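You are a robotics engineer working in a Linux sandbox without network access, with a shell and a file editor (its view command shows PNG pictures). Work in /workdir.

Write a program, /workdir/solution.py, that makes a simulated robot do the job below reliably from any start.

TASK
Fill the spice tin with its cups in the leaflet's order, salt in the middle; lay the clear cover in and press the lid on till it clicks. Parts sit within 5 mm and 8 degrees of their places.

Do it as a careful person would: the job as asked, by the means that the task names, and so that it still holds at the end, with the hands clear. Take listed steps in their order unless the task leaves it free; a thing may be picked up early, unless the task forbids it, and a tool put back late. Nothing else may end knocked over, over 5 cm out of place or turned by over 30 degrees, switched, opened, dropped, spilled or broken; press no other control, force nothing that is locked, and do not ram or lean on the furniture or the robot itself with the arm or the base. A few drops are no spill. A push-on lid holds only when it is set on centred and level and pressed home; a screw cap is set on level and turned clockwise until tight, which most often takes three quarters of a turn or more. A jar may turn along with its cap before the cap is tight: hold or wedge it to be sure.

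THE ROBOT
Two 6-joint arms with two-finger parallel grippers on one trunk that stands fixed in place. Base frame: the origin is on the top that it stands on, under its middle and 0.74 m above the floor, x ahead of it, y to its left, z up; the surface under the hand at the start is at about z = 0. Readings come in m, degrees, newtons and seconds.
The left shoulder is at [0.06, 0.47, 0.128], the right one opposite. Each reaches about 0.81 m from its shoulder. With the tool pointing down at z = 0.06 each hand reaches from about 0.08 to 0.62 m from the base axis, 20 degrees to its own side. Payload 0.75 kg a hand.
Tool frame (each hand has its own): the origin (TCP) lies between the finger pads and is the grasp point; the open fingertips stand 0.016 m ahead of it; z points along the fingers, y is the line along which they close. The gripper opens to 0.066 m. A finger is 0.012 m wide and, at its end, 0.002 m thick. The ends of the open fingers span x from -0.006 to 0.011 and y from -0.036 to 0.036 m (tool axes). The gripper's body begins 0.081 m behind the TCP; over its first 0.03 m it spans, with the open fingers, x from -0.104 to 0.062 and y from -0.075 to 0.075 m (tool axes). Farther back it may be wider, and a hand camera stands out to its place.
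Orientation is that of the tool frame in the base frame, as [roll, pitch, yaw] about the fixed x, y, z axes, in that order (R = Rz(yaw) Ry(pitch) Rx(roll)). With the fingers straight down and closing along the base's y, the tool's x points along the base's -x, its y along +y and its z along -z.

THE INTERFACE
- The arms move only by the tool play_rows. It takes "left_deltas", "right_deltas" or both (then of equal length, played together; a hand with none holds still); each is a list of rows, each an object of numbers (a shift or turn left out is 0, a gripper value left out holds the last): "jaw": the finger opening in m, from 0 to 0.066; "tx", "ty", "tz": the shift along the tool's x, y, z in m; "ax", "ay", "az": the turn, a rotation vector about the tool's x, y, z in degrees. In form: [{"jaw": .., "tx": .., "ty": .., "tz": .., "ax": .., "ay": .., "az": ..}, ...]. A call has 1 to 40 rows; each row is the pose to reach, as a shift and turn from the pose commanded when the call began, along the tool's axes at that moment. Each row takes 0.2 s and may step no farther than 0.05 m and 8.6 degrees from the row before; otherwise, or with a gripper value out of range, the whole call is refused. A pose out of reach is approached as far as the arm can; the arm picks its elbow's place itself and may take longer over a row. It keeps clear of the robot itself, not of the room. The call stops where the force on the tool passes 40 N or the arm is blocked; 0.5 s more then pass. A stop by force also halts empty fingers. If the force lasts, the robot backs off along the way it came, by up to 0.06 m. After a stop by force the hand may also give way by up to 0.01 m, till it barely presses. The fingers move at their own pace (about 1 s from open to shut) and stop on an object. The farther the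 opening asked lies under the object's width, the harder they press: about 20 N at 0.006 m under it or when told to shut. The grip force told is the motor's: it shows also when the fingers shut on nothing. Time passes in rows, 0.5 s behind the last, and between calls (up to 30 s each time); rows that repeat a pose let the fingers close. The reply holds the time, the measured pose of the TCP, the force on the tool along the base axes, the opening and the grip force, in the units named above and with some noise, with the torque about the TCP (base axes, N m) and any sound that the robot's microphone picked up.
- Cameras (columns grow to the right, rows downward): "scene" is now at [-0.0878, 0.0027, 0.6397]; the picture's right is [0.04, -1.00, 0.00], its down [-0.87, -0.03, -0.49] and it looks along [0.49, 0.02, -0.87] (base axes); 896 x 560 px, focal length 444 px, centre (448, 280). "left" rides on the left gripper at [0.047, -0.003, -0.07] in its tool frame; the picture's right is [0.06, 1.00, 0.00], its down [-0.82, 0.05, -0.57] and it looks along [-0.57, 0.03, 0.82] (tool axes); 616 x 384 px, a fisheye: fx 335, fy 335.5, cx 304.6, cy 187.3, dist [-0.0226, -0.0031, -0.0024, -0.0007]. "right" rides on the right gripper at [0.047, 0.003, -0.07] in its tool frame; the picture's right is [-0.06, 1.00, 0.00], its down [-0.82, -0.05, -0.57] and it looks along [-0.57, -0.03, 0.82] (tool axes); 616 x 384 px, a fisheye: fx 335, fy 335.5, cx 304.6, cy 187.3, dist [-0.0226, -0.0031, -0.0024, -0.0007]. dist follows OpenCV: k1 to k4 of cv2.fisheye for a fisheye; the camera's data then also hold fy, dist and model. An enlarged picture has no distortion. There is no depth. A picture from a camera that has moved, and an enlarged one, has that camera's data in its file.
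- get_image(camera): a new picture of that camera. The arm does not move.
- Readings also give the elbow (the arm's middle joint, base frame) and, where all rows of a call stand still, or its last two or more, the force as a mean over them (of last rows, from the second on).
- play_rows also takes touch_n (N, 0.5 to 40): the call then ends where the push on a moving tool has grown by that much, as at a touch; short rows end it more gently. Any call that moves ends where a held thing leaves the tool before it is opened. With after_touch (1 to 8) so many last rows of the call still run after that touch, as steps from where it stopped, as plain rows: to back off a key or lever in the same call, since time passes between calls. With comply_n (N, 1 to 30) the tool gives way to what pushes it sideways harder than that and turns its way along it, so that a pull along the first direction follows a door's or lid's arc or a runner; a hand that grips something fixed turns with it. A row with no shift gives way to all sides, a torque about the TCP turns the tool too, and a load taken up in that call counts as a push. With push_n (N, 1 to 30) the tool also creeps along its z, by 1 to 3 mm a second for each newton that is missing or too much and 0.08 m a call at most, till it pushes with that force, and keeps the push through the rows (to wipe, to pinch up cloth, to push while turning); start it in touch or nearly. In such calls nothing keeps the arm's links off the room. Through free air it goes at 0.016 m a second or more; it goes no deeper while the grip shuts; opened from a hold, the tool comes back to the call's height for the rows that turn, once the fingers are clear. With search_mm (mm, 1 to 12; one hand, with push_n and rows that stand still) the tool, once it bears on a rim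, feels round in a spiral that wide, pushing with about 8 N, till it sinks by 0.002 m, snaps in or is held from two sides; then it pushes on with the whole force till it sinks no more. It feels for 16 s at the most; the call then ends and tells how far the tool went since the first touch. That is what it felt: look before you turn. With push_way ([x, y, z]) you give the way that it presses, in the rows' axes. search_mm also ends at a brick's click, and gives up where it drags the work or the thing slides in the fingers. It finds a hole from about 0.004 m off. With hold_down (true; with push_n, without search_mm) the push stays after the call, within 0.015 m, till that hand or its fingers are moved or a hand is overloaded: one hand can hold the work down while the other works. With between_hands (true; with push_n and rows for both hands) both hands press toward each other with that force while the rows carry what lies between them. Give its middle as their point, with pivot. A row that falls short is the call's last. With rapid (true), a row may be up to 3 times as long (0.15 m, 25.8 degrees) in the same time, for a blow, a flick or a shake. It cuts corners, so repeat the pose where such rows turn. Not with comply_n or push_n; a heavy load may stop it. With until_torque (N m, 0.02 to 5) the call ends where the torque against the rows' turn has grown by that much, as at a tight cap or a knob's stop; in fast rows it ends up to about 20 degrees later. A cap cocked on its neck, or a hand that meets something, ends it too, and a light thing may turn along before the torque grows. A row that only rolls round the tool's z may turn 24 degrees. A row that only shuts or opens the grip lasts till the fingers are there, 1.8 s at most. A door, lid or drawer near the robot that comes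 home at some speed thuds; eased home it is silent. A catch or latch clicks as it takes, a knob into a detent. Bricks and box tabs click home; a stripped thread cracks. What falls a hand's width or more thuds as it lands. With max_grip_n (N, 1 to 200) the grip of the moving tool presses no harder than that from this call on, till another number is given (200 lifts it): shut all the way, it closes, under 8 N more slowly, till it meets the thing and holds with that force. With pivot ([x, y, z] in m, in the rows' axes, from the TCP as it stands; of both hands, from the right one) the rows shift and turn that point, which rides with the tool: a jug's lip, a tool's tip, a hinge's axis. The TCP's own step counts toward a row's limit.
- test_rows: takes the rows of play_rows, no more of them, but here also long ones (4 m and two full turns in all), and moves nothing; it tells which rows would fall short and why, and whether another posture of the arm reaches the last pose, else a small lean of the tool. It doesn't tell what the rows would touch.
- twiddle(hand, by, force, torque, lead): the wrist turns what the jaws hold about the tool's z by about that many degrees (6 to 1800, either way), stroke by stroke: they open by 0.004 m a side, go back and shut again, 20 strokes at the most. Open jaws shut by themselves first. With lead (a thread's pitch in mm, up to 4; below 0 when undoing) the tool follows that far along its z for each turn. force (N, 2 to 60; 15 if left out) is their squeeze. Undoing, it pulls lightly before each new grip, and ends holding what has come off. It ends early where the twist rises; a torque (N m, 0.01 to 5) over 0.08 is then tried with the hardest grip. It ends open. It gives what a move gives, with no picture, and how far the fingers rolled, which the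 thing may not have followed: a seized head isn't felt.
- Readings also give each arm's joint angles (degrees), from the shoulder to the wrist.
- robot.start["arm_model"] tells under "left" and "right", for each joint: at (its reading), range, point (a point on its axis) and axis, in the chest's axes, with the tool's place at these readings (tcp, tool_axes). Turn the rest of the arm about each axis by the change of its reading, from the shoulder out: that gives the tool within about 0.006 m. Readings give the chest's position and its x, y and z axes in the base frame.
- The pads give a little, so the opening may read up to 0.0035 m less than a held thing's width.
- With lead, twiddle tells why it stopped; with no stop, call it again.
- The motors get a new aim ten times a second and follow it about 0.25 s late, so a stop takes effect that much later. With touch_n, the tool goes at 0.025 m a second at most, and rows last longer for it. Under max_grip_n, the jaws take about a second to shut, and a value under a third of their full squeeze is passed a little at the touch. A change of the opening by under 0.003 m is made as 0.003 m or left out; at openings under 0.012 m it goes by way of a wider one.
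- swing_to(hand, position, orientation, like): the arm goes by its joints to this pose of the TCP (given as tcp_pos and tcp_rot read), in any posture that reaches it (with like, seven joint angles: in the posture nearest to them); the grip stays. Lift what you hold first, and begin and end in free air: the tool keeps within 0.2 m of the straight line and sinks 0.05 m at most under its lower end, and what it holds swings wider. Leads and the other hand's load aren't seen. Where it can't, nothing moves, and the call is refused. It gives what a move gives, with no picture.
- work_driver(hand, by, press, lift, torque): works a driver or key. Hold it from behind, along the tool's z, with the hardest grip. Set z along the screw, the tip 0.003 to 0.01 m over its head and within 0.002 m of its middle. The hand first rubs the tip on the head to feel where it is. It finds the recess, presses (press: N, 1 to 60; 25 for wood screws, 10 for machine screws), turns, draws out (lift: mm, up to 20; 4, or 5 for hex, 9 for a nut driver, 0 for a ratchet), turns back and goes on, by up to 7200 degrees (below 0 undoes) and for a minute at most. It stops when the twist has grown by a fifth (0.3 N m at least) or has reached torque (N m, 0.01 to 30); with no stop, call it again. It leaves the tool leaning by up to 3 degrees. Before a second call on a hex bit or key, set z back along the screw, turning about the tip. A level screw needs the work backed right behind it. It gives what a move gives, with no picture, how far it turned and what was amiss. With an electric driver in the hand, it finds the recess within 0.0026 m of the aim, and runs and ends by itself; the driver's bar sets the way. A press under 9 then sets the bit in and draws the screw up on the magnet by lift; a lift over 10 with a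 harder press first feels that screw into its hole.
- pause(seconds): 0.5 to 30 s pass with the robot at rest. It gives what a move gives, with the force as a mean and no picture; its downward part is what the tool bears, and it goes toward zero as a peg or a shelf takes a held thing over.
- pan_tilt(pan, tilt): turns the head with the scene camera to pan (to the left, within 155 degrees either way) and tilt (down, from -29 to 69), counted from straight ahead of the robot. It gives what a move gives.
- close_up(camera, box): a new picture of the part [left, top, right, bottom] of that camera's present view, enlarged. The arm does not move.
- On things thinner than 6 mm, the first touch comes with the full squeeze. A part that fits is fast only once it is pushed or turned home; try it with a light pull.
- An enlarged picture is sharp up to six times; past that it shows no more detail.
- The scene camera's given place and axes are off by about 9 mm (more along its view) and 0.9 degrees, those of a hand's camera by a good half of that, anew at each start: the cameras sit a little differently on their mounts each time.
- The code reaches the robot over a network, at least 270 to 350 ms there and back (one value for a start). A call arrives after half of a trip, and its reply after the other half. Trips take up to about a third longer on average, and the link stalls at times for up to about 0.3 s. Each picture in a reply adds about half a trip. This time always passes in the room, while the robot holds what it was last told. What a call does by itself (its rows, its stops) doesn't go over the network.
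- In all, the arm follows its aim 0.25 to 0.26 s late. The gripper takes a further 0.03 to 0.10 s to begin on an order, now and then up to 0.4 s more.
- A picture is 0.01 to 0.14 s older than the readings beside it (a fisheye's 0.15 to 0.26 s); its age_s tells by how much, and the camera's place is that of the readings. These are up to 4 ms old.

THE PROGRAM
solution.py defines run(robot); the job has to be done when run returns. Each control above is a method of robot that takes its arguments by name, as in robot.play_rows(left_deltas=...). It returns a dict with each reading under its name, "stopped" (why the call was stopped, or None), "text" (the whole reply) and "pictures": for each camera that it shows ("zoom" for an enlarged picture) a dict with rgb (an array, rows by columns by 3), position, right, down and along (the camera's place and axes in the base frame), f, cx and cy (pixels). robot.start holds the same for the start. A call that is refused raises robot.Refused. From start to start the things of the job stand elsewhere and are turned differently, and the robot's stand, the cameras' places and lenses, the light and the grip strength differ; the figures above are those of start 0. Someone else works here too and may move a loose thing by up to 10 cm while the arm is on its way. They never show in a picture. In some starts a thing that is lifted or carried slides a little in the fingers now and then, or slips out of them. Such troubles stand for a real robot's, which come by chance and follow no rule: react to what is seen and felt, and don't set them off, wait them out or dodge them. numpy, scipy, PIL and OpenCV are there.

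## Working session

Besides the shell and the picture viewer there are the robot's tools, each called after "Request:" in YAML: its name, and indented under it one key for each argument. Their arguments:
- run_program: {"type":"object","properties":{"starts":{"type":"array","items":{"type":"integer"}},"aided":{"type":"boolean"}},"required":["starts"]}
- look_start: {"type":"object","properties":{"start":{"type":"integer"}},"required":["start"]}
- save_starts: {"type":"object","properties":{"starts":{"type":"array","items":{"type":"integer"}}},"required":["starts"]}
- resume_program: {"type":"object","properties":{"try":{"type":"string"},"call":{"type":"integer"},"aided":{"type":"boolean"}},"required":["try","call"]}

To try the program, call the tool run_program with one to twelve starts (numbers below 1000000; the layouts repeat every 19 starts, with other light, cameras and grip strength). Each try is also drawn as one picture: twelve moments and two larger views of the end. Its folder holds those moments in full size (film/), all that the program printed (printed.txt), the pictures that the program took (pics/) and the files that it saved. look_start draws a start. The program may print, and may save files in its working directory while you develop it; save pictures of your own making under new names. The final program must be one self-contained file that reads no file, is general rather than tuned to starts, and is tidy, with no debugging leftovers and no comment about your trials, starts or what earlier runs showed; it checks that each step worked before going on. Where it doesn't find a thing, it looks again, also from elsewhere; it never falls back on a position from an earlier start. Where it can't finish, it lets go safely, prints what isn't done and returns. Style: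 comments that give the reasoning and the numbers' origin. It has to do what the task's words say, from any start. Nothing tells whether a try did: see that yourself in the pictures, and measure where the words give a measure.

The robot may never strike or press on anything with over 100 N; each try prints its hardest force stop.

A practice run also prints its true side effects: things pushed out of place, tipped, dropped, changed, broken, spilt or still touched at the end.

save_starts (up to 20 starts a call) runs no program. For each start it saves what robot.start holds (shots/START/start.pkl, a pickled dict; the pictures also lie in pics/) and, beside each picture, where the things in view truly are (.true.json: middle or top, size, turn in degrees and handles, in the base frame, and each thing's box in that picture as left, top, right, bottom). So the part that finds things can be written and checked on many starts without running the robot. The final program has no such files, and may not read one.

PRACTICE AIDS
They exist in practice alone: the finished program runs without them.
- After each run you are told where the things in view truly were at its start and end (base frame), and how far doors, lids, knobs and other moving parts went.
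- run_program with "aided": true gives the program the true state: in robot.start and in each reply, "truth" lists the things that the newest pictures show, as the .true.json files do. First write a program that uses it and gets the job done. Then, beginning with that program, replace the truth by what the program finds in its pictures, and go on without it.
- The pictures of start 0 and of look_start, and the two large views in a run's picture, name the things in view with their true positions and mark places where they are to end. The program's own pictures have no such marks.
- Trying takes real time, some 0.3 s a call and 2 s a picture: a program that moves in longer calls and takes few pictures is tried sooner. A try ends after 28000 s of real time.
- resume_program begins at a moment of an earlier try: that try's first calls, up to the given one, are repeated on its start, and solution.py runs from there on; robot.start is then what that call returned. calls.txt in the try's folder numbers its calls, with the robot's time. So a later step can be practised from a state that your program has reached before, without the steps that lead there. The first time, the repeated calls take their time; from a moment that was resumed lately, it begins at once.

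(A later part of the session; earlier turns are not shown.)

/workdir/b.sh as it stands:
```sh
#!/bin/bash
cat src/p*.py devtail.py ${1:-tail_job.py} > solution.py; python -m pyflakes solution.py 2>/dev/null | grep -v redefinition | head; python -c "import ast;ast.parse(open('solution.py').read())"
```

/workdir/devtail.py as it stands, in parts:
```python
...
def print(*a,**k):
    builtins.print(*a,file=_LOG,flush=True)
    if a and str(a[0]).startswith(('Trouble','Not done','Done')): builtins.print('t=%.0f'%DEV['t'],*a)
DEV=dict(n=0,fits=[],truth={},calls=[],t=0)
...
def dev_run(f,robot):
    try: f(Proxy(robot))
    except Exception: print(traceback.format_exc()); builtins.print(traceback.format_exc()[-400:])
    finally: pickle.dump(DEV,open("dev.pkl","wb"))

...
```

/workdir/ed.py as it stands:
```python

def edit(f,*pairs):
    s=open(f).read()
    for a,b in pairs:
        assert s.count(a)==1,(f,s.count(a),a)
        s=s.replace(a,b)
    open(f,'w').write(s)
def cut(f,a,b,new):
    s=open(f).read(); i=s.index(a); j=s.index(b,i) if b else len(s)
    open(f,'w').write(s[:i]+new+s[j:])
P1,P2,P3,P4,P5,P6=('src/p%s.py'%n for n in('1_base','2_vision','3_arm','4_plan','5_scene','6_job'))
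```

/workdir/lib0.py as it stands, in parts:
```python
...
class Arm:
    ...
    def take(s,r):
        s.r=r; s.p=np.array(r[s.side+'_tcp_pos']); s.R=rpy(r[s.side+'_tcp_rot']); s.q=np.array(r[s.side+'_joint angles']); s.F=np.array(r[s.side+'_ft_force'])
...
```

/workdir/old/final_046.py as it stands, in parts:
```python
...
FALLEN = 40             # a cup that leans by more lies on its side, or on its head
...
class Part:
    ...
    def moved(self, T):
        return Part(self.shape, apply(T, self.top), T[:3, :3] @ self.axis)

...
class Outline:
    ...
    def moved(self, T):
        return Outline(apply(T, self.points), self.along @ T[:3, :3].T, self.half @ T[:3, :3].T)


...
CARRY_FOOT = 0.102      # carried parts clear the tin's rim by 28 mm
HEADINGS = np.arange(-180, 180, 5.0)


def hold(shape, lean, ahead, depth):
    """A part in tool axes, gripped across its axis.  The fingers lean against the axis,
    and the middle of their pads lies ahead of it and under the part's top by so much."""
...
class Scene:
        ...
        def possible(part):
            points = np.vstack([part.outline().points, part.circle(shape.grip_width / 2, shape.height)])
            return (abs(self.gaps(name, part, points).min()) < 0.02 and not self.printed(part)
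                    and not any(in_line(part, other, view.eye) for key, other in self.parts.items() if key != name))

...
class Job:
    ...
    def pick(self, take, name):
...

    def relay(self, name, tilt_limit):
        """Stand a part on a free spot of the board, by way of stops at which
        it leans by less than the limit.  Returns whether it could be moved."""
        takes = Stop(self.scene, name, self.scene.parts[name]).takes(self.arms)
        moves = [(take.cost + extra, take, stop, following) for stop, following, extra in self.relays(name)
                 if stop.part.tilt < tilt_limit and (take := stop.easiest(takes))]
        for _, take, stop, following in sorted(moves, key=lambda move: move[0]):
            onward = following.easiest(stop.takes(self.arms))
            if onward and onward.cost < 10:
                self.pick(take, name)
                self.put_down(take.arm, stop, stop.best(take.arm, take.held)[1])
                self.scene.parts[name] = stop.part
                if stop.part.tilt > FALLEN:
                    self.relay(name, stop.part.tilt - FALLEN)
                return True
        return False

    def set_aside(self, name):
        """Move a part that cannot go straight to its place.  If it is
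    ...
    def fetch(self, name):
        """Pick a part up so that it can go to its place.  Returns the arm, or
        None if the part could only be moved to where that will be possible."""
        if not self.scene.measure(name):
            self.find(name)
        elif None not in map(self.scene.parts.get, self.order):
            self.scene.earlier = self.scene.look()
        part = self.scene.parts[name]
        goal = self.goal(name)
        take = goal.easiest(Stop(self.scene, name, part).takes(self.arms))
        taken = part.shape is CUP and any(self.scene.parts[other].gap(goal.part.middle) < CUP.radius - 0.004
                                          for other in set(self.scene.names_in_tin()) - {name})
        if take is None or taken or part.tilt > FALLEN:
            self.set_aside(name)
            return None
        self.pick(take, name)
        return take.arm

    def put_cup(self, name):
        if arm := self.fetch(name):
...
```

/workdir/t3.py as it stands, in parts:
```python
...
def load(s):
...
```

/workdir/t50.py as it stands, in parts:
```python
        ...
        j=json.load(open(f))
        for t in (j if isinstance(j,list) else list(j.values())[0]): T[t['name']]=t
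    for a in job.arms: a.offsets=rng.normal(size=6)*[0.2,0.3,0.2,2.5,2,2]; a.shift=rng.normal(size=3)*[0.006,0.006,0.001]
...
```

```bash
cd /workdir; python - <<'E'
import json,glob
j=json.load(open(glob.glob('shots/18/pics/*scene.true.json')[0])); print({k:type(v) for k,v in j.items()}); k=[k for k,v in j.items() if isinstance(v,list)][0]; print([t for t in j[k] if 'pepp' in t['name']])
E
sed -i "s/for t in (j if isinstance(j,list) else list(j.values())\[0\])/for t in [v for v in j.values() if isinstance(v,list)][0]/" t50.py; time python t50.py 0
```

```text
{'time_s': <class 'float'>, 'things': <class 'list'>}
[{'name': 'peppercorn cup', 'centre': [0.278, 0.301, 0.026], 'size': [0.057, 0.057, 0.038], 'yaw': 16.0, 'tilt': 19, 'foot_top_z': [-0.003, 0.056], 'box': [222, 312, 265, 350]}]
0 sal r0.1(0.1) ore r0.3(0.2) chi r2.6(1.4) tur l2.6(0.9) cum r3.3(1.7) pep l2.7(2.2) cor l4.1(2.4) cov l1.3(1.3) lid r0.1(0.1)
1 sal r2.4(0.4) ore r2.0(0.9) chi r2.4(1.9) tur l3.2(1.9) cum l2.5(1.4) pep l3.3(1.2) cor l4.7(3.1) cov l1.5(1.5) lid r0.2(0.1)
2 sal r0.3(0.2) ore r0.8(0.5) chi l2.3(0.8) tur l2.9(0.9) cum l2.9(0.9) pep l2.2(1.8) cor l3.3(1.7) cov l1.0(1.0) lid r0.3(0.2)
3 sal r0.7(0.0) ore r0.1(0.1) chi r2.2(1.3) tur l2.3(0.9) cum r2.7(0.8) pep r3.0(1.4) cor l6.4(4.8) cov l1.8(1.7) lid r0.0(0.0)
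4 sal r0.8(0.0) ore r0.2(0.1) chi r2.0(1.6) tur l2.1(0.9) cum r2.5(0.9) pep l2.6(2.0) cor l3.8(2.3) cov l1.1(1.1) lid r0.0(0.0)
5 sal r0.8(0.0) ore r0.1(0.1) chi r2.2(1.3) tur l2.4(1.0) cum r2.7(0.8) pep r3.3(2.0) cor l6.5(4.8) cov l1.9(1.8) lid r0.0(0.0)
6 sal r0.1(0.1) ore r0.7(0.2) chi l2.5(1.4) tur l2.1(0.9) cum r3.3(2.7) pep l2.8(1.3) cor l3.6(1.7) cov l1.1(1.1) lid r0.1(0.1)
7 sal r0.0(0.0) ore r0.1(0.1) chi r2.0(1.3) tur l2.6(1.1) cum r2.5(0.7) pep r3.3(1.4) cor r5.8(3.1) cov l2.0(1.9) lid r0.0(0.0)
8 sal r0.0(0.0) ore r0.1(0.1) chi r2.1(1.3) tur l2.4(1.4) cum r2.6(0.7) pep r3.0(1.3) cor r6.0(3.1) cov l2.0(1.8) lid r0.0(0.0)
9 sal r0.3(0.0) ore r0.3(0.1) chi r2.1(1.3) tur l2.4(1.0) cum r2.6(0.8) pep r3.3(1.3) cor r6.2(3.1) cov l2.0(1.9) lid r0.0(0.0)
10 sal r0.0(0.0) ore r0.3(0.1) chi r1.9(1.3) tur l2.2(0.9) cum r2.6(0.9) pep r4.7(2.1) cor r5.7(3.1) cov l1.6(1.6) lid r0.0(0.0)
11 sal r0.3(0.1) ore r0.6(0.3) chi l2.0(1.6) tur l2.6(1.5) cum l2.4(0.8) pep l2.3(1.8) cor l3.3(1.8) cov l1.0(1.0) lid r0.2(0.1)
12 sal r0.1(0.0) ore r0.1(0.1) chi r2.1(1.3) tur l2.4(1.5) cum r2.5(0.7) pep r2.7(0.8) cor r6.0(3.1) cov l2.0(1.9) lid r0.0(0.0)
13 sal r0.5(0.0) ore r0.1(0.1) chi r2.1(1.3) tur l3.2(0.8) cum r2.7(0.9) pep l2.4(1.1) cor l3.6(2.0) cov l1.0(1.0) lid r0.0(0.0)
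14 sal r0.0(0.0) ore r0.1(0.1) chi r2.1(1.3) tur l2.5(1.5) cum r2.6(0.8) pep r3.6(1.4) cor r6.5(3.8) cov l2.2(2.0) lid r0.0(0.0)
15 sal r1.0(0.1) ore r0.1(0.1) chi r2.0(1.3) tur l2.6(1.0) cum r2.5(0.7) pep r3.0(1.3) cor r5.6(3.1) cov l1.9(1.8) lid r0.0(0.0)
16 sal r0.0(0.0) ore r0.2(0.1) chi r2.3(1.3) tur l2.1(0.9) cum r2.8(1.7) pep l2.7(1.1) cor l3.7(1.9) cov l1.0(1.0) lid r0.0(0.0)
17 sal r0.1(0.0) ore r0.4(0.1) chi r2.1(1.3) tur l2.3(0.9) cum r2.6(0.8) pep r3.9(1.4) cor l6.4(4.9) cov l1.7(1.7) lid r0.0(0.0)
18 sal r0.6(0.0) ore r0.5(0.1) chi r2.2(0.7) tur l2.5(0.9) cum r2.7(0.8) pep l7.8(5.6) cor l6.3(4.9) cov l1.7(1.7) lid r0.0(0.0)
real	3m2.729s
user	3m2.405s
sys	0m0.106s
```

```bash
cd /workdir
python - <<'E'
from ed import *
edit(P4,('''HEADINGS = np.arange(-180, 180, 5.0)
''','''HEADINGS = np.arange(-180, 180, 5.0)
# A joint at its limit costs 1, and fingers with no room to spare cost 6.  So a move
# that costs more than both has no margin for how the part comes to sit in the fingers.
AWKWARD = 7
'''))
edit(P6,('''    def relay(self, name, tilt_limit):
        """Stand a part on a free spot of the board, by way of stops at which
        it leans by less than the limit.  Returns whether it could be moved."""
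''','''    def relay(self, name, tilt_limit, cost_limit=10):
        """Stand a part on a free spot of the board, by way of stops at which it leans by less than one
        limit, and from which the next move costs less than the other.  Returns whether it could be moved."""
'''),
('''            if onward and onward.cost < 10:
''','''            if onward and onward.cost < cost_limit:
'''),
('''            self.set_aside(name)
            return None
        self.pick(take, name)
''','''            self.set_aside(name)
            return None
        if take.cost > AWKWARD and self.relay(name, FALLEN, AWKWARD - 2):
            return None
        self.pick(take, name)
'''),
('''        None if the part could only be moved to where that will be possible."""''','''        None if the part was only moved to where that will be possible, or easier."""'''))
E
diff <(cat old/src_046/p*.py) <(cat src/p*.py); cat > tail_relay.py <<'E'
_rl=Job.relay
def _r(s,name,*a):
    t=time.process_time(); r=_rl(s,name,*a); builtins.print('t=%.0f relay'%DEV['t'],name,a,r,s.scene.parts[name].top.round(3),'cpu %.0f'%(time.process_time()-t)); return r
Job.relay=_r
_pk=Job.pick
def _p(s,take,name):
    if take.cost>5 or name=='peppercorn': builtins.print('t=%.0f pick'%DEV['t'],name,take.arm.side,'%.1f'%take.cost)
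    return _pk(s,take,name)
Job.pick=_p
_run=run
def run(robot): dev_run(_run,robot)
E
./b.sh tail_relay.py
```

```text
919a920,922
> # A joint at its limit costs 1, and fingers with no room to spare cost 6.  So a move
> # that costs more than both has no margin for how the part comes to sit in the fingers.
> AWKWARD = 7
1605,1607c1608,1610
<     def relay(self, name, tilt_limit):
<         """Stand a part on a free spot of the board, by way of stops at which
<         it leans by less than the limit.  Returns whether it could be moved."""
---
>     def relay(self, name, tilt_limit, cost_limit=10):
>         """Stand a part on a free spot of the board, by way of stops at which it leans by less than one
>         limit, and from which the next move costs less than the other.  Returns whether it could be moved."""
1613c1616
<             if onward and onward.cost < 10:
---
>             if onward and onward.cost < cost_limit:
1645c1648
<         None if the part could only be moved to where that will be possible."""
---
>         None if the part was only moved to where that will be possible, or easier."""
1656a1660,1661
>             return None
>         if take.cost > AWKWARD and self.relay(name, FALLEN, AWKWARD - 2):
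```

Request:
run_program:
  starts: [151,132,113,138]
  aided: true

```text
start 151: the program ran to its end; ended at 791 s after 446 calls; force stops 0; side effects: none; picture: runs/052_start151/film.png
truly, at the start (base frame, m): round spice tin middle [0.32, -0.055, 0.043], turned -90.0 degrees; salt cup middle [0.175, -0.073, 0.019], turned 95.0 degrees; turmeric cup middle [0.19, 0.253, 0.026], turned -100.0 degrees; chilli cup middle [0.477, -0.055, 0.031], turned -90.0 degrees; oregano cup middle [0.215, -0.342, 0.031], turned 135.0 degrees; coriander cup middle [0.477, 0.033, 0.031], turned -90.0 degrees; peppercorn cup middle [0.278, 0.301, 0.026], turned 17.0 degrees; cumin cup middle [0.477, -0.143, 0.031], turned -90.0 degrees; clear cover middle [0.413, 0.177, 0.021], turned -90.0 degrees; spice tin lid middle [0.413, -0.287, 0.029], turned -90.0 degrees; dark wooden board middle [0.365, -0.055, 0.006], turned -90.0 degrees; red napkin middle [0.356, 0.435, 0.021], its own corners [[0.315, 0.456, 0.001], [0.341, 0.335, 0.003], [0.331, 0.495, 0.03], [0.366, 0.523, 0.001]], 20% lying open; spice tin leaflet middle [0.628, -0.072, 0.133], turned -90.0 degrees
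truly, at the end (base frame, m): round spice tin middle [0.32, -0.054, 0.043], turned -90.0 degrees; salt cup middle [0.32, -0.054, 0.035], turned 95.0 degrees; turmeric cup middle [0.371, -0.085, 0.035], turned 15.0 degrees; chilli cup middle [0.369, -0.024, 0.035], turned -154.0 degrees; oregano cup middle [0.317, 0.004, 0.035], turned -46.0 degrees; coriander cup middle [0.268, -0.026, 0.035], turned 42.0 degrees; peppercorn cup middle [0.269, -0.083, 0.035], turned 87.0 degrees; cumin cup middle [0.319, -0.113, 0.035], turned -157.0 degrees; clear cover middle [0.321, -0.055, 0.063], turned -109.0 degrees; spice tin lid middle [0.32, -0.054, 0.084], turned -55.0 degrees; red napkin middle [0.356, 0.435, 0.021], its own corners [[0.315, 0.456, 0.001], [0.341, 0.335, 0.003], [0.331, 0.495, 0.03], [0.366, 0.523, 0.001]], 20% lying open; red tape gun middle [0.159, 0.716, 0.029], turned 10.0 degrees
t=450 pick peppercorn left 0.2
t=497 relay peppercorn (40, 5) True [0.254 0.182 0.054] cpu 4
t=497 pick peppercorn right 4.5
t=614 relay coriander (40, 5) True [ 0.258 -0.173  0.054] cpu 18
t=675 Trouble: the cover is not where it was
t=791 Done: the cups, the cover and the lid are in their places.

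start 132: the program ran to its end; ended at 680 s after 399 calls; force stops 0; side effects: none; picture: runs/052_start132/film.png
truly, at the start (base frame, m): round spice tin middle [0.32, -0.055, 0.043], turned -90.0 degrees; salt cup middle [0.175, -0.073, 0.019], turned 95.0 degrees; turmeric cup middle [0.19, 0.253, 0.026], turned -100.0 degrees; chilli cup middle [0.477, -0.055, 0.031], turned -90.0 degrees; oregano cup middle [0.215, -0.342, 0.031], turned 135.0 degrees; coriander cup middle [0.477, 0.033, 0.031], turned -90.0 degrees; peppercorn cup middle [0.278, 0.301, 0.026], turned 17.0 degrees; cumin cup middle [0.477, -0.143, 0.031], turned -90.0 degrees; clear cover middle [0.413, 0.177, 0.021], turned -90.0 degrees; spice tin lid middle [0.413, -0.287, 0.029], turned -90.0 degrees; dark wooden board middle [0.365, -0.055, 0.006], turned -90.0 degrees; red napkin middle [0.356, 0.435, 0.021], its own corners [[0.315, 0.456, 0.001], [0.341, 0.335, 0.003], [0.331, 0.495, 0.03], [0.366, 0.523, 0.001]], 20% lying open; spice tin leaflet middle [0.628, -0.072, 0.133], turned -90.0 degrees
truly, at the end (base frame, m): round spice tin middle [0.321, -0.054, 0.043], turned -89.0 degrees; salt cup middle [0.321, -0.054, 0.035], turned 96.0 degrees; turmeric cup middle [0.372, -0.083, 0.035], turned 10.0 degrees; chilli cup middle [0.372, -0.023, 0.035], turned -58.0 degrees; oregano cup middle [0.32, 0.006, 0.035], turned -45.0 degrees; coriander cup middle [0.272, -0.027, 0.035], turned -82.0 degrees; peppercorn cup middle [0.269, -0.083, 0.035], turned 85.0 degrees; cumin cup middle [0.32, -0.113, 0.035], turned -154.0 degrees; clear cover middle [0.321, -0.054, 0.063], turned -80.0 degrees; spice tin lid middle [0.321, -0.054, 0.084], turned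 -55.0 degrees; red napkin middle [0.356, 0.435, 0.021], its own corners [[0.315, 0.456, 0.001], [0.341, 0.335, 0.003], [0.331, 0.495, 0.03], [0.366, 0.523, 0.001]], 20% lying open; red tape gun middle [0.159, 0.716, 0.029], turned 10.0 degrees
t=192 Trouble: the chilli is not where it was
t=372 pick peppercorn left 0.2
t=419 relay peppercorn (40, 5) True [0.268 0.19  0.054] cpu 5
t=419 pick peppercorn right 4.3
t=527 relay coriander (40, 5) True [0.269 0.071 0.054] cpu 6
t=679 Done: the cups, the cover and the lid are in their places.

start 113: the program ran to its end; ended at 688 s after 387 calls; force stops 0; side effects: none; picture: runs/052_start113/film.png
truly, at the start (base frame, m): round spice tin middle [0.32, -0.055, 0.043], turned -90.0 degrees; salt cup middle [0.175, -0.073, 0.019], turned 95.0 degrees; turmeric cup middle [0.19, 0.253, 0.026], turned -100.0 degrees; chilli cup middle [0.477, -0.055, 0.031], turned -90.0 degrees; oregano cup middle [0.215, -0.342, 0.031], turned 135.0 degrees; coriander cup middle [0.477, 0.033, 0.031], turned -90.0 degrees; peppercorn cup middle [0.278, 0.301, 0.026], turned 17.0 degrees; cumin cup middle [0.477, -0.143, 0.031], turned -90.0 degrees; clear cover middle [0.413, 0.177, 0.021], turned -90.0 degrees; spice tin lid middle [0.413, -0.287, 0.029], turned -90.0 degrees; dark wooden board middle [0.365, -0.055, 0.006], turned -90.0 degrees; red napkin middle [0.356, 0.435, 0.021], its own corners [[0.315, 0.456, 0.001], [0.341, 0.335, 0.003], [0.331, 0.495, 0.03], [0.366, 0.523, 0.001]], 20% lying open; spice tin leaflet middle [0.628, -0.072, 0.133], turned -90.0 degrees
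truly, at the end (base frame, m): round spice tin middle [0.324, -0.053, 0.043], turned -88.0 degrees; salt cup middle [0.325, -0.054, 0.035], turned 98.0 degrees; turmeric cup middle [0.375, -0.081, 0.035], turned 10.0 degrees; chilli cup middle [0.372, -0.022, 0.035], turned -109.0 degrees; oregano cup middle [0.322, 0.007, 0.035], turned -44.0 degrees; coriander cup middle [0.272, -0.026, 0.035], turned -10.0 degrees; peppercorn cup middle [0.275, -0.085, 0.035], turned 88.0 degrees; cumin cup middle [0.326, -0.113, 0.035], turned -149.0 degrees; clear cover middle [0.325, -0.053, 0.063], turned -150.0 degrees; spice tin lid middle [0.324, -0.053, 0.084], turned -55.0 degrees; red napkin middle [0.356, 0.435, 0.021], its own corners [[0.315, 0.456, 0.001], [0.341, 0.335, 0.003], [0.331, 0.495, 0.03], [0.366, 0.523, 0.001]], 20% lying open; red tape gun middle [0.159, 0.716, 0.029], turned 10.0 degrees
t=415 pick peppercorn left 0.2
t=464 relay peppercorn (40, 5) True [0.26  0.176 0.052] cpu 4
t=464 pick peppercorn right 4.7
t=525 pick coriander right 6.3
t=687 Done: the cups, the cover and the lid are in their places.

start 138: the program ran to its end; ended at 560 s after 328 calls; force stops 0; side effects: none; picture: runs/052_start138/film.png
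truly, at the start (base frame, m): round spice tin middle [0.32, -0.055, 0.043], turned -90.0 degrees; salt cup middle [0.178, -0.345, 0.019], turned 102.0 degrees; turmeric cup middle [0.214, 0.249, 0.031], turned 5.0 degrees; chilli cup middle [0.477, -0.055, 0.031], turned -90.0 degrees; oregano cup middle [0.191, -0.209, 0.026], turned -108.0 degrees; coriander cup middle [0.477, 0.033, 0.031], turned -90.0 degrees; peppercorn cup middle [0.262, 0.135, 0.031], turned 22.0 degrees; cumin cup middle [0.477, -0.143, 0.031], turned -90.0 degrees; clear cover middle [0.413, 0.177, 0.021], turned -90.0 degrees; spice tin lid middle [0.413, -0.287, 0.029], turned -90.0 degrees; dark wooden board middle [0.365, -0.055, 0.006], turned -90.0 degrees; spice tin leaflet middle [0.625, -0.055, 0.133], turned -90.0 degrees; red napkin middle [0.356, 0.435, 0.021], its own corners [[0.315, 0.456, 0.001], [0.341, 0.335, 0.003], [0.331, 0.495, 0.03], [0.366, 0.523, 0.001]], 20% lying open
truly, at the end (base frame, m): round spice tin middle [0.321, -0.055, 0.043], turned -90.0 degrees; salt cup middle [0.32, -0.054, 0.035], turned 58.0 degrees; turmeric cup middle [0.371, -0.085, 0.035], turned 45.0 degrees; chilli cup middle [0.372, -0.024, 0.035], turned -150.0 degrees; oregano cup middle [0.321, 0.005, 0.035], turned -150.0 degrees; coriander cup middle [0.27, -0.023, 0.035], turned -13.0 degrees; peppercorn cup middle [0.269, -0.083, 0.035], turned 116.0 degrees; cumin cup middle [0.319, -0.113, 0.035], turned -160.0 degrees; clear cover middle [0.32, -0.053, 0.063], turned -75.0 degrees; spice tin lid middle [0.321, -0.055, 0.084], turned -55.0 degrees; red napkin middle [0.356, 0.435, 0.021], its own corners [[0.315, 0.456, 0.001], [0.341, 0.335, 0.003], [0.331, 0.495, 0.03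], [0.366, 0.523, 0.001]], 20% lying open; red tape gun middle [0.159, 0.716, 0.029], turned 10.0 degrees
t=354 pick peppercorn right 3.3
t=414 pick coriander right 6.1
t=559 Done: the cups, the cover and the lid are in their places.
```

```bash
cd /workdir; cat src/p*.py > solution.py; mkdir -p old/src_053 && cp src/p*.py old/src_053/; cp solution.py old/final_053.py; python -c "
import ast;s=open('solution.py').read();ast.parse(s);print(len(s.splitlines()),max(map(len,s.splitlines())))"; grep -c -E "DEV|pickle|truth\"" solution.py
```

```text
1787 120
0
```

Request:
run_program:
  starts: [160,161,162,163,164,165,166,167,168,169,170,171]

```text
start 160: the program ran to its end; ended at 568 s after 341 calls; force stops 0; side effects: none; picture: runs/053_start160/film.png
truly, at the start (base frame, m): round spice tin middle [0.316, -0.058, 0.043], turned -90.0 degrees; salt cup middle [0.238, -0.335, 0.031], turned -77.0 degrees; turmeric cup middle [0.265, 0.114, 0.031], turned -107.0 degrees; chilli cup middle [0.473, -0.059, 0.031], turned -90.0 degrees; oregano cup middle [0.255, -0.21, 0.031], turned -90.0 degrees; coriander cup middle [0.474, 0.029, 0.031], turned -90.0 degrees; peppercorn cup middle [0.169, 0.096, 0.019], turned 32.0 degrees; cumin cup middle [0.473, -0.147, 0.031], turned -90.0 degrees; clear cover middle [0.411, 0.173, 0.021], turned -90.0 degrees; spice tin lid middle [0.435, -0.387, 0.028], turned -97.0 degrees; dark wooden board middle [0.361, -0.059, 0.006], turned -90.0 degrees; red napkin middle [0.356, 0.435, 0.021], its own corners [[0.315, 0.456, 0.001], [0.341, 0.335, 0.003], [0.331, 0.495, 0.03], [0.366, 0.523, 0.001]], 20% lying open; spice tin leaflet middle [0.625, -0.055, 0.133], turned -90.0 degrees
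truly, at the end (base frame, m): round spice tin middle [0.315, -0.06, 0.043], turned -89.0 degrees; salt cup middle [0.316, -0.06, 0.035], turned -105.0 degrees; turmeric cup middle [0.364, -0.087, 0.035], turned -69.0 degrees; chilli cup middle [0.367, -0.031, 0.035], turned -159.0 degrees; oregano cup middle [0.316, -0.001, 0.035], turned -9.0 degrees; coriander cup middle [0.264, -0.03, 0.035], turned -12.0 degrees; peppercorn cup middle [0.264, -0.088, 0.035], turned 83.0 degrees; cumin cup middle [0.314, -0.12, 0.035], turned -150.0 degrees; clear cover middle [0.316, -0.061, 0.063], turned -65.0 degrees; spice tin lid middle [0.315, -0.06, 0.084], turned -47.0 degrees; red napkin middle [0.356, 0.435, 0.021], its own corners [[0.315, 0.456, 0.001], [0.341, 0.335, 0.003], [0.331, 0.495, 0.03], [0.366, 0.523, 0.001]], 20% lying open; red tape gun middle [0.159, 0.716, 0.029], turned 10.0 degrees
Done: the cups, the cover and the lid are in their places.

start 161: the program ran to its end; ended at 675 s after 397 calls; force stops 0; side effects: none; picture: runs/053_start161/film.png
truly, at the start (base frame, m): round spice tin middle [0.32, -0.055, 0.043], turned -90.0 degrees; salt cup middle [0.213, -0.355, 0.031], turned -86.0 degrees; turmeric cup middle [0.237, 0.246, 0.031], turned 12.0 degrees; chilli cup middle [0.477, -0.055, 0.031], turned -90.0 degrees; oregano cup middle [0.161, -0.137, 0.019], turned 90.0 degrees; coriander cup middle [0.477, 0.033, 0.031], turned -90.0 degrees; peppercorn cup middle [0.161, 0.094, 0.019], turned 178.0 degrees; cumin cup middle [0.477, -0.143, 0.031], turned -90.0 degrees; clear cover middle [0.413, 0.177, 0.021], turned -90.0 degrees; spice tin lid middle [0.413, -0.287, 0.029], turned -90.0 degrees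; dark wooden board middle [0.365, -0.055, 0.006], turned -90.0 degrees; spice tin leaflet middle [0.625, -0.055, 0.133], turned -90.0 degrees; red napkin middle [0.356, 0.435, 0.021], its own corners [[0.315, 0.456, 0.001], [0.341, 0.335, 0.003], [0.331, 0.495, 0.03], [0.366, 0.523, 0.001]], 20% lying open
truly, at the end (base frame, m): round spice tin middle [0.321, -0.052, 0.043], turned -90.0 degrees; salt cup middle [0.322, -0.051, 0.035], turned -120.0 degrees; turmeric cup middle [0.371, -0.083, 0.035], turned -9.0 degrees; chilli cup middle [0.371, -0.022, 0.035], turned -115.0 degrees; oregano cup middle [0.319, 0.007, 0.035], turned 20.0 degrees; coriander cup middle [0.269, -0.024, 0.035], turned -11.0 degrees; peppercorn cup middle [0.268, -0.081, 0.035], turned -127.0 degrees; cumin cup middle [0.319, -0.11, 0.035], turned -159.0 degrees; clear cover middle [0.321, -0.053, 0.063], turned -80.0 degrees; spice tin lid middle [0.321, -0.052, 0.084], turned -86.0 degrees; red napkin middle [0.356, 0.435, 0.021], its own corners [[0.315, 0.456, 0.001], [0.341, 0.335, 0.003], [0.331, 0.495, 0.03], [0.366, 0.523, 0.001]], 20% lying open; red tape gun middle [0.159, 0.716, 0.029], turned 10.0 degrees
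Trouble: the right arm was stopped in row 4 (right hand): the held thing left the tool; the commanded pose is now the measured one
Trouble: the right arm was stopped in row 4 (right hand): the held thing left the tool; the commanded pose is now the measured one
Done: the cups, the cover and the lid are in their places.

start 162: the program ran to its end; ended at 585 s after 321 calls; force stops 0; side effects: none; picture: runs/053_start162/film.png
truly, at the start (base frame, m): round spice tin middle [0.315, -0.027, 0.043], turned 81.0 degrees; salt cup middle [0.264, -0.316, 0.031], turned -102.0 degrees; turmeric cup middle [0.274, 0.264, 0.031], turned -17.0 degrees; chilli cup middle [0.477, -0.055, 0.031], turned -90.0 degrees; oregano cup middle [0.179, -0.226, 0.019], turned 129.0 degrees; coriander cup middle [0.477, 0.033, 0.031], turned -90.0 degrees; peppercorn cup middle [0.186, 0.177, 0.025], turned 94.0 degrees; cumin cup middle [0.477, -0.143, 0.031], turned -90.0 degrees; clear cover middle [0.413, 0.177, 0.021], turned -90.0 degrees; spice tin lid middle [0.413, -0.287, 0.029], turned -90.0 degrees; dark wooden board middle [0.365, -0.055, 0.006], turned -90.0 degrees; red napkin middle [0.356, 0.435, 0.021], its own corners [[0.315, 0.455, 0.001], [0.341, 0.335, 0.003], [0.331, 0.495, 0.03], [0.366, 0.523, 0.001]], 20% lying open; spice tin leaflet middle [0.625, -0.055, 0.133], turned -90.0 degrees
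truly, at the end (base frame, m): round spice tin middle [0.316, -0.025, 0.043], turned 81.0 degrees; salt cup middle [0.316, -0.025, 0.035], turned -81.0 degrees; turmeric cup middle [0.366, -0.056, 0.035], turned 3.0 degrees; chilli cup middle [0.366, 0.004, 0.035], turned -115.0 degrees; oregano cup middle [0.316, 0.034, 0.035], turned -170.0 degrees; coriander cup middle [0.266, 0.004, 0.035], turned 105.0 degrees; peppercorn cup middle [0.264, -0.053, 0.035], turned 90.0 degrees; cumin cup middle [0.314, -0.085, 0.035], turned -145.0 degrees; clear cover middle [0.316, -0.025, 0.063], turned -70.0 degrees; spice tin lid middle [0.316, -0.025, 0.084], turned 60.0 degrees; red napkin middle [0.356, 0.435, 0.021], its own corners [[0.315, 0.455, 0.001], [0.341, 0.335, 0.003], [0.331, 0.495, 0.03], [0.366, 0.523, 0.001]], 20% lying open; red tape gun middle [0.159, 0.716, 0.029], turned 10.0 degrees
Done: the cups, the cover and the lid are in their places.

start 163: the program ran to its end; ended at 570 s after 320 calls; force stops 0; side effects: none; picture: runs/053_start163/film.png
truly, at the start (base frame, m): round spice tin middle [0.267, 0.043, 0.043], turned -90.0 degrees; salt cup middle [0.201, -0.288, 0.031], turned 92.0 degrees; turmeric cup middle [0.205, 0.317, 0.031], turned 105.0 degrees; chilli cup middle [0.406, 0.051, 0.031], turned 87.0 degrees; oregano cup middle [0.149, -0.118, 0.029], turned 74.0 degrees; coriander cup middle [0.424, 0.132, 0.031], turned -90.0 degrees; peppercorn cup middle [0.219, 0.211, 0.031], turned 115.0 degrees; cumin cup middle [0.425, -0.044, 0.031], turned -90.0 degrees; clear cover middle [0.36, 0.275, 0.021], turned -90.0 degrees; spice tin lid middle [0.361, -0.189, 0.029], turned -90.0 degrees; red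 napkin middle [0.306, 0.535, 0.021], its own corners [[0.265, 0.555, 0.001], [0.291, 0.435, 0.003], [0.281, 0.595, 0.03], [0.316, 0.623, 0.001]], 20% lying open
truly, at the end (base frame, m): round spice tin middle [0.267, 0.043, 0.043], turned -89.0 degrees; salt cup middle [0.266, 0.042, 0.035], turned 173.0 degrees; turmeric cup middle [0.319, 0.012, 0.035], turned 21.0 degrees; chilli cup middle [0.32, 0.071, 0.035], turned 122.0 degrees; oregano cup middle [0.269, 0.101, 0.035], turned 3.0 degrees; coriander cup middle [0.216, 0.072, 0.035], turned -30.0 degrees; peppercorn cup middle [0.216, 0.013, 0.035], turned 46.0 degrees; cumin cup middle [0.267, -0.016, 0.035], turned -130.0 degrees; clear cover middle [0.268, 0.043, 0.063], turned -120.0 degrees; spice tin lid middle [0.267, 0.043, 0.084], turned 16.0 degrees; red napkin middle [0.306, 0.535, 0.021], its own corners [[0.265, 0.555, 0.001], [0.291, 0.435, 0.003], [0.281, 0.595, 0.03], [0.316, 0.623, 0.001]], 20% lying open; red tape gun middle [0.109, 0.816, 0.029], turned 10.0 degrees
Done: the cups, the cover and the lid are in their places.

start 164: the program ran to its end; ended at 627 s after 372 calls; force stops 0; side effects: none; picture: runs/053_start164/film.png
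truly, at the start (base frame, m): round spice tin middle [0.32, -0.055, 0.043], turned -90.0 degrees; salt cup middle [0.234, -0.372, 0.031], turned 15.0 degrees; turmeric cup middle [0.259, 0.255, 0.031], turned 121.0 degrees; chilli cup middle [0.477, -0.055, 0.031], turned -90.0 degrees; oregano cup middle [0.161, -0.121, 0.019], turned -155.0 degrees; coriander cup middle [0.477, 0.033, 0.031], turned -90.0 degrees; peppercorn cup middle [0.174, 0.035, 0.019], turned -165.0 degrees; cumin cup middle [0.477, -0.143, 0.031], turned -90.0 degrees; clear cover middle [0.413, 0.177, 0.021], turned -90.0 degrees; spice tin lid middle [0.413, -0.287, 0.029], turned -90.0 degrees; dark wooden board middle [0.365, -0.055, 0.006], turned -90.0 degrees; red napkin middle [0.356, 0.435, 0.021], its own corners [[0.315, 0.455, 0.001], [0.341, 0.335, 0.003], [0.331, 0.495, 0.03], [0.366, 0.523, 0.001]], 20% lying open; spice tin leaflet middle [0.625, -0.055, 0.133], turned -90.0 degrees
truly, at the end (base frame, m): round spice tin middle [0.321, -0.053, 0.043], turned -90.0 degrees; salt cup middle [0.321, -0.053, 0.035], turned -4.0 degrees; turmeric cup middle [0.372, -0.084, 0.035], turned 91.0 degrees; chilli cup middle [0.372, -0.023, 0.035], turned -160.0 degrees; oregano cup middle [0.321, 0.006, 0.035], turned 159.0 degrees; coriander cup middle [0.269, -0.023, 0.035], turned -83.0 degrees; peppercorn cup middle [0.268, -0.082, 0.035], turned -140.0 degrees; cumin cup middle [0.318, -0.111, 0.035], turned -155.0 degrees; clear cover middle [0.32, -0.054, 0.063], turned -80.0 degrees; spice tin lid middle [0.321, -0.053, 0.084], turned -55.0 degrees; red napkin middle [0.356, 0.435, 0.021], its own corners [[0.315, 0.455, 0.001], [0.341, 0.335, 0.003], [0.331, 0.495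, 0.03], [0.366, 0.523, 0.001]], 20% lying open; red tape gun middle [0.159, 0.716, 0.029], turned 10.0 degrees
Trouble: the fingers did not get down to the coriander
Done: the cups, the cover and the lid are in their places.

start 165: the program ran to its end; ended at 623 s after 350 calls; force stops 0; side effects: none; picture: runs/053_start165/film.png
truly, at the start (base frame, m): round spice tin middle [0.27, -0.005, 0.043], turned -90.0 degrees; salt cup middle [0.187, -0.337, 0.031], turned -106.0 degrees; turmeric cup middle [0.201, 0.346, 0.028], turned -89.0 degrees; chilli cup middle [0.427, -0.005, 0.031], turned -90.0 degrees; oregano cup middle [0.145, -0.209, 0.027], turned 122.0 degrees; coriander cup middle [0.427, 0.083, 0.031], turned -90.0 degrees; peppercorn cup middle [0.189, 0.195, 0.031], turned -46.0 degrees; cumin cup middle [0.427, -0.093, 0.031], turned -90.0 degrees; clear cover middle [0.363, 0.227, 0.021], turned -90.0 degrees; spice tin lid middle [0.363, -0.237, 0.029], turned -90.0 degrees; dark wooden board middle [0.315, -0.005, 0.006], turned -90.0 degrees; spice tin leaflet middle [0.575, -0.005, 0.133], turned -90.0 degrees; red napkin middle [0.306, 0.485, 0.021], its own corners [[0.265, 0.505, 0.001], [0.291, 0.385, 0.003], [0.281, 0.545, 0.03], [0.316, 0.573, 0.001]], 20% lying open
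truly, at the end (base frame, m): round spice tin middle [0.273, -0.002, 0.043], turned -90.0 degrees; salt cup middle [0.274, -0.001, 0.035], turned -146.0 degrees; turmeric cup middle [0.326, -0.032, 0.035], turned 131.0 degrees; chilli cup middle [0.323, 0.029, 0.035], turned -145.0 degrees; oregano cup middle [0.274, 0.056, 0.035], turned 64.0 degrees; coriander cup middle [0.221, 0.027, 0.035], turned -30.0 degrees; peppercorn cup middle [0.222, -0.031, 0.035], turned -121.0 degrees; cumin cup middle [0.274, -0.061, 0.035], turned -141.0 degrees; clear cover middle [0.274, -0.003, 0.063], turned 0.0 degrees; spice tin lid middle [0.273, -0.002, 0.084], turned 50.0 degrees; red napkin middle [0.306, 0.485, 0.021], its own corners [[0.265, 0.505, 0.001], [0.291, 0.385, 0.003], [0.281, 0.545, 0.03], [0.316, 0.573, 0.001]], 20% lying open; red tape gun middle [0.109, 0.766, 0.029], turned 10.0 degrees
Done: the cups, the cover and the lid are in their places.

start 166: the program ran to its end; ended at 622 s after 362 calls; force stops 0; side effects: none; picture: runs/053_start166/film.png
truly, at the start (base frame, m): round spice tin middle [0.32, -0.055, 0.043], turned -90.0 degrees; salt cup middle [0.264, -0.359, 0.031], turned 82.0 degrees; turmeric cup middle [0.176, 0.109, 0.019], turned -6.0 degrees; chilli cup middle [0.477, -0.055, 0.031], turned -90.0 degrees; oregano cup middle [0.223, -0.203, 0.031], turned -14.0 degrees; coriander cup middle [0.477, 0.033, 0.031], turned -90.0 degrees; peppercorn cup middle [0.258, 0.16, 0.031], turned -12.0 degrees; cumin cup middle [0.477, -0.143, 0.031], turned -90.0 degrees; clear cover middle [0.413, 0.177, 0.021], turned -90.0 degrees; spice tin lid middle [0.413, -0.287, 0.029], turned -90.0 degrees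; dark wooden board middle [0.365, -0.055, 0.006], turned -90.0 degrees; red napkin middle [0.356, 0.435, 0.021], its own corners [[0.315, 0.456, 0.001], [0.341, 0.335, 0.003], [0.331, 0.495, 0.03], [0.366, 0.523, 0.001]], 20% lying open; spice tin leaflet middle [0.629, -0.083, 0.133], turned -90.0 degrees
truly, at the end (base frame, m): round spice tin middle [0.32, -0.054, 0.043], turned -89.0 degrees; salt cup middle [0.32, -0.054, 0.035], turned 0.0 degrees; turmeric cup middle [0.37, -0.083, 0.035], turned 58.0 degrees; chilli cup middle [0.37, -0.021, 0.035], turned -153.0 degrees; oregano cup middle [0.318, 0.006, 0.035], turned 61.0 degrees; coriander cup middle [0.271, -0.025, 0.035], turned -12.0 degrees; peppercorn cup middle [0.269, -0.085, 0.035], turned 89.0 degrees; cumin cup middle [0.321, -0.113, 0.035], turned -157.0 degrees; clear cover middle [0.319, -0.055, 0.063], turned -80.0 degrees; spice tin lid middle [0.32, -0.054, 0.084], turned -56.0 degrees; red napkin middle [0.356, 0.435, 0.021], its own corners [[0.315, 0.456, 0.001], [0.341, 0.335, 0.003], [0.331, 0.495, 0.03], [0.366, 0.523, 0.001]], 20% lying open; red tape gun middle [0.159, 0.716, 0.029], turned 10.0 degrees
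Trouble: the salt is not where it was
Done: the cups, the cover and the lid are in their places.

start 167: the program ran to its end; ended at 564 s after 337 calls; force stops 0; side effects: none; picture: runs/053_start167/film.png
truly, at the start (base frame, m): round spice tin middle [0.315, -0.06, 0.043], turned -91.0 degrees; salt cup middle [0.21, -0.385, 0.031], turned -7.0 degrees; turmeric cup middle [0.193, 0.265, 0.027], turned -90.0 degrees; chilli cup middle [0.472, -0.061, 0.031], turned -91.0 degrees; oregano cup middle [0.245, -0.215, 0.031], turned -145.0 degrees; coriander cup middle [0.462, 0.025, 0.031], turned 171.0 degrees; peppercorn cup middle [0.228, 0.111, 0.031], turned 24.0 degrees; cumin cup middle [0.472, -0.149, 0.031], turned -91.0 degrees; clear cover middle [0.411, 0.171, 0.021], turned -91.0 degrees; spice tin lid middle [0.406, -0.293, 0.029], turned -91.0 degrees; dark wooden board middle [0.36, -0.06, 0.006], turned -91.0 degrees; spice tin leaflet middle [0.631, -0.068, 0.133], turned -91.0 degrees; red napkin middle [0.356, 0.435, 0.021], its own corners [[0.315, 0.455, 0.001], [0.341, 0.335, 0.003], [0.331, 0.495, 0.03], [0.366, 0.523, 0.001]], 20% lying open
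truly, at the end (base frame, m): round spice tin middle [0.316, -0.059, 0.043], turned -91.0 degrees; salt cup middle [0.316, -0.059, 0.035], turned -37.0 degrees; turmeric cup middle [0.366, -0.091, 0.035], turned 4.0 degrees; chilli cup middle [0.367, -0.029, 0.035], turned -151.0 degrees; oregano cup middle [0.315, 0.001, 0.035], turned -66.0 degrees; coriander cup middle [0.264, -0.029, 0.035], turned -119.0 degrees; peppercorn cup middle [0.263, -0.088, 0.035], turned 109.0 degrees; cumin cup middle [0.313, -0.119, 0.035], turned -155.0 degrees; clear cover middle [0.315, -0.059, 0.063], turned -65.0 degrees; spice tin lid middle [0.316, -0.059, 0.084], turned -56.0 degrees; red napkin middle [0.356, 0.435, 0.021], its own corners [[0.315, 0.455, 0.001], [0.341, 0.335, 0.003], [0.331, 0.495, 0.03], [0.366, 0.523, 0.001]], 20% lying open; red tape gun middle [0.159, 0.716, 0.029], turned 10.0 degrees
Trouble: the turmeric is not where it was
Done: the cups, the cover and the lid are in their places.

start 168: the program ran to its end; ended at 561 s after 312 calls; force stops 0; side effects: none; picture: runs/053_start168/film.png
truly, at the start (base frame, m): round spice tin middle [0.27, -0.005, 0.043], turned -90.0 degrees; salt cup middle [0.143, -0.254, 0.026], turned 19.0 degrees; turmeric cup middle [0.117, 0.205, 0.019], turned 155.0 degrees; chilli cup middle [0.427, -0.005, 0.031], turned -90.0 degrees; oregano cup middle [0.145, -0.153, 0.027], turned -70.0 degrees; coriander cup middle [0.427, 0.083, 0.031], turned -90.0 degrees; peppercorn cup middle [0.198, 0.314, 0.031], turned 124.0 degrees; cumin cup middle [0.427, -0.093, 0.031], turned -90.0 degrees; clear cover middle [0.363, 0.227, 0.021], turned -90.0 degrees; spice tin lid middle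 [0.363, -0.237, 0.029], turned -90.0 degrees; red napkin middle [0.306, 0.485, 0.021], its own corners [[0.265, 0.505, 0.001], [0.291, 0.385, 0.003], [0.281, 0.545, 0.03], [0.316, 0.573, 0.001]], 20% lying open; dark wooden board middle [0.315, -0.005, 0.006], turned -90.0 degrees
truly, at the end (base frame, m): round spice tin middle [0.27, -0.004, 0.043], turned -90.0 degrees; salt cup middle [0.269, -0.003, 0.035], turned -97.0 degrees; turmeric cup middle [0.32, -0.034, 0.035], turned -136.0 degrees; chilli cup middle [0.319, 0.024, 0.035], turned -152.0 degrees; oregano cup middle [0.269, 0.056, 0.035], turned -149.0 degrees; coriander cup middle [0.218, 0.027, 0.035], turned 13.0 degrees; peppercorn cup middle [0.219, -0.034, 0.035], turned 143.0 degrees; cumin cup middle [0.269, -0.063, 0.035], turned -140.0 degrees; clear cover middle [0.27, -0.004, 0.063], turned 0.0 degrees; spice tin lid middle [0.27, -0.004, 0.084], turned 49.0 degrees; red napkin middle [0.306, 0.485, 0.021], its own corners [[0.265, 0.505, 0.001], [0.291, 0.385, 0.003], [0.281, 0.545, 0.03], [0.316, 0.573, 0.001]], 20% lying open
Done: the cups, the cover and the lid are in their places.

start 169: the program ran to its end; ended at 586 s after 357 calls; force stops 0; side effects: none; picture: runs/053_start169/film.png
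truly, at the start (base frame, m): round spice tin middle [0.32, -0.055, 0.043], turned -90.0 degrees; salt cup middle [0.229, -0.359, 0.031], turned 87.0 degrees; turmeric cup middle [0.175, 0.045, 0.019], turned 143.0 degrees; chilli cup middle [0.477, -0.055, 0.031], turned -90.0 degrees; oregano cup middle [0.165, -0.095, 0.019], turned 11.0 degrees; coriander cup middle [0.477, 0.033, 0.031], turned -90.0 degrees; peppercorn cup middle [0.161, 0.148, 0.019], turned 65.0 degrees; cumin cup middle [0.477, -0.143, 0.031], turned -90.0 degrees; clear cover middle [0.333, 0.197, 0.021], turned 1.0 degrees; spice tin lid middle [0.413, -0.287, 0.029], turned -90.0 degrees; dark wooden board middle [0.365, -0.055, 0.006], turned -90.0 degrees; red napkin middle [0.356, 0.435, 0.021], its own corners [[0.315, 0.456, 0.001], [0.341, 0.335, 0.003], [0.331, 0.495, 0.03], [0.366, 0.523, 0.001]], 20% lying open; spice tin leaflet middle [0.632, -0.022, 0.133], turned -90.0 degrees
truly, at the end (base frame, m): round spice tin middle [0.321, -0.054, 0.043], turned -90.0 degrees; salt cup middle [0.322, -0.053, 0.035], turned 63.0 degrees; turmeric cup middle [0.373, -0.083, 0.035], turned -131.0 degrees; chilli cup middle [0.373, -0.023, 0.035], turned -149.0 degrees; oregano cup middle [0.321, 0.006, 0.035], turned -9.0 degrees; coriander cup middle [0.27, -0.025, 0.035], turned -11.0 degrees; peppercorn cup middle [0.27, -0.084, 0.035], turned 125.0 degrees; cumin cup middle [0.321, -0.113, 0.035], turned -160.0 degrees; clear cover middle [0.322, -0.054, 0.063], turned 31.0 degrees; spice tin lid middle [0.321, -0.054, 0.084], turned -55.0 degrees; red napkin middle [0.356, 0.435, 0.021], its own corners [[0.315, 0.456, 0.001], [0.341, 0.335, 0.003], [0.331, 0.495, 0.03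], [0.366, 0.523, 0.001]], 20% lying open; red tape gun middle [0.159, 0.716, 0.029], turned 10.0 degrees
Trouble: the left arm was stopped in row 4 (left hand): the held thing left the tool; the commanded pose is now the measured one
Done: the cups, the cover and the lid are in their places.

start 170: the program ran to its end; ended at 623 s after 354 calls; force stops 0; side effects: none; picture: runs/053_start170/film.png
truly, at the start (base frame, m): round spice tin middle [0.32, -0.055, 0.043], turned -90.0 degrees; salt cup middle [0.175, -0.073, 0.019], turned 95.0 degrees; turmeric cup middle [0.191, 0.253, 0.026], turned -100.0 degrees; chilli cup middle [0.477, -0.055, 0.031], turned -90.0 degrees; oregano cup middle [0.215, -0.342, 0.031], turned 135.0 degrees; coriander cup middle [0.477, 0.033, 0.031], turned -90.0 degrees; peppercorn cup middle [0.278, 0.301, 0.026], turned 16.0 degrees; cumin cup middle [0.477, -0.143, 0.031], turned -90.0 degrees; clear cover middle [0.413, 0.177, 0.021], turned -90.0 degrees; spice tin lid middle [0.413, -0.287, 0.029], turned -90.0 degrees; dark wooden board middle [0.365, -0.055, 0.006], turned -90.0 degrees; spice tin leaflet middle [0.628, -0.072, 0.133], turned -90.0 degrees; red napkin middle [0.356, 0.435, 0.021], its own corners [[0.315, 0.455, 0.001], [0.341, 0.335, 0.003], [0.331, 0.495, 0.03], [0.366, 0.523, 0.001]], 20% lying open
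truly, at the end (base frame, m): round spice tin middle [0.321, -0.056, 0.043], turned -90.0 degrees; salt cup middle [0.321, -0.057, 0.035], turned 95.0 degrees; turmeric cup middle [0.371, -0.086, 0.035], turned 15.0 degrees; chilli cup middle [0.371, -0.027, 0.035], turned -154.0 degrees; oregano cup middle [0.319, 0.001, 0.035], turned -47.0 degrees; coriander cup middle [0.269, -0.027, 0.035], turned -12.0 degrees; peppercorn cup middle [0.269, -0.085, 0.035], turned 81.0 degrees; cumin cup middle [0.32, -0.115, 0.035], turned -150.0 degrees; clear cover middle [0.321, -0.057, 0.063], turned -78.0 degrees; spice tin lid middle [0.321, -0.056, 0.084], turned -55.0 degrees; red napkin middle [0.356, 0.435, 0.021], its own corners [[0.315, 0.455, 0.001], [0.341, 0.335, 0.003], [0.331, 0.495, 0.03], [0.366, 0.523, 0.001]], 20% lying open; red tape gun middle [0.159, 0.716, 0.029], turned 10.0 degrees
Done: the cups, the cover and the lid are in their places.

start 171: the program ran to its end; ended at 648 s after 355 calls; force stops 0; side effects: none; picture: runs/053_start171/film.png
truly, at the start (base frame, m): round spice tin middle [0.32, -0.005, 0.043], turned -90.0 degrees; salt cup middle [0.186, -0.249, 0.025], turned 154.0 degrees; turmeric cup middle [0.223, 0.32, 0.031], turned 165.0 degrees; chilli cup middle [0.477, -0.005, 0.031], turned -90.0 degrees; oregano cup middle [0.196, -0.156, 0.027], turned 119.0 degrees; coriander cup middle [0.477, 0.083, 0.031], turned -90.0 degrees; peppercorn cup middle [0.198, 0.157, 0.027], turned 71.0 degrees; cumin cup middle [0.465, -0.084, 0.031], turned -13.0 degrees; clear cover middle [0.429, 0.279, 0.021], turned -90.0 degrees; spice tin lid middle [0.413, -0.237, 0.029], turned -90.0 degrees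; dark wooden board middle [0.365, -0.005, 0.006], turned -90.0 degrees; red napkin middle [0.356, 0.485, 0.021], its own corners [[0.315, 0.505, 0.001], [0.341, 0.385, 0.003], [0.331, 0.545, 0.03], [0.366, 0.573, 0.001]], 20% lying open; spice tin leaflet middle [0.625, -0.005, 0.133], turned -90.0 degrees
truly, at the end (base frame, m): round spice tin middle [0.321, -0.005, 0.043], turned -90.0 degrees; salt cup middle [0.32, -0.005, 0.035], turned 42.0 degrees; turmeric cup middle [0.371, -0.033, 0.035], turned 86.0 degrees; chilli cup middle [0.371, 0.026, 0.035], turned -154.0 degrees; oregano cup middle [0.319, 0.055, 0.035], turned 55.0 degrees; coriander cup middle [0.269, 0.025, 0.035], turned 105.0 degrees; peppercorn cup middle [0.269, -0.033, 0.035], turned 44.0 degrees; cumin cup middle [0.32, -0.064, 0.035], turned -102.0 degrees; clear cover middle [0.32, -0.004, 0.063], turned -140.0 degrees; spice tin lid middle [0.321, -0.005, 0.084], turned -15.0 degrees; red napkin middle [0.356, 0.485, 0.021], its own corners [[0.315, 0.505, 0.001], [0.341, 0.385, 0.003], [0.331, 0.545, 0.03], [0.366, 0.573, 0.001]], 20% lying open; red tape gun middle [0.159, 0.766, 0.029], turned 10.0 degrees
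Trouble: the salt is not where it was
Done: the cups, the cover and the lid are in their places.
```

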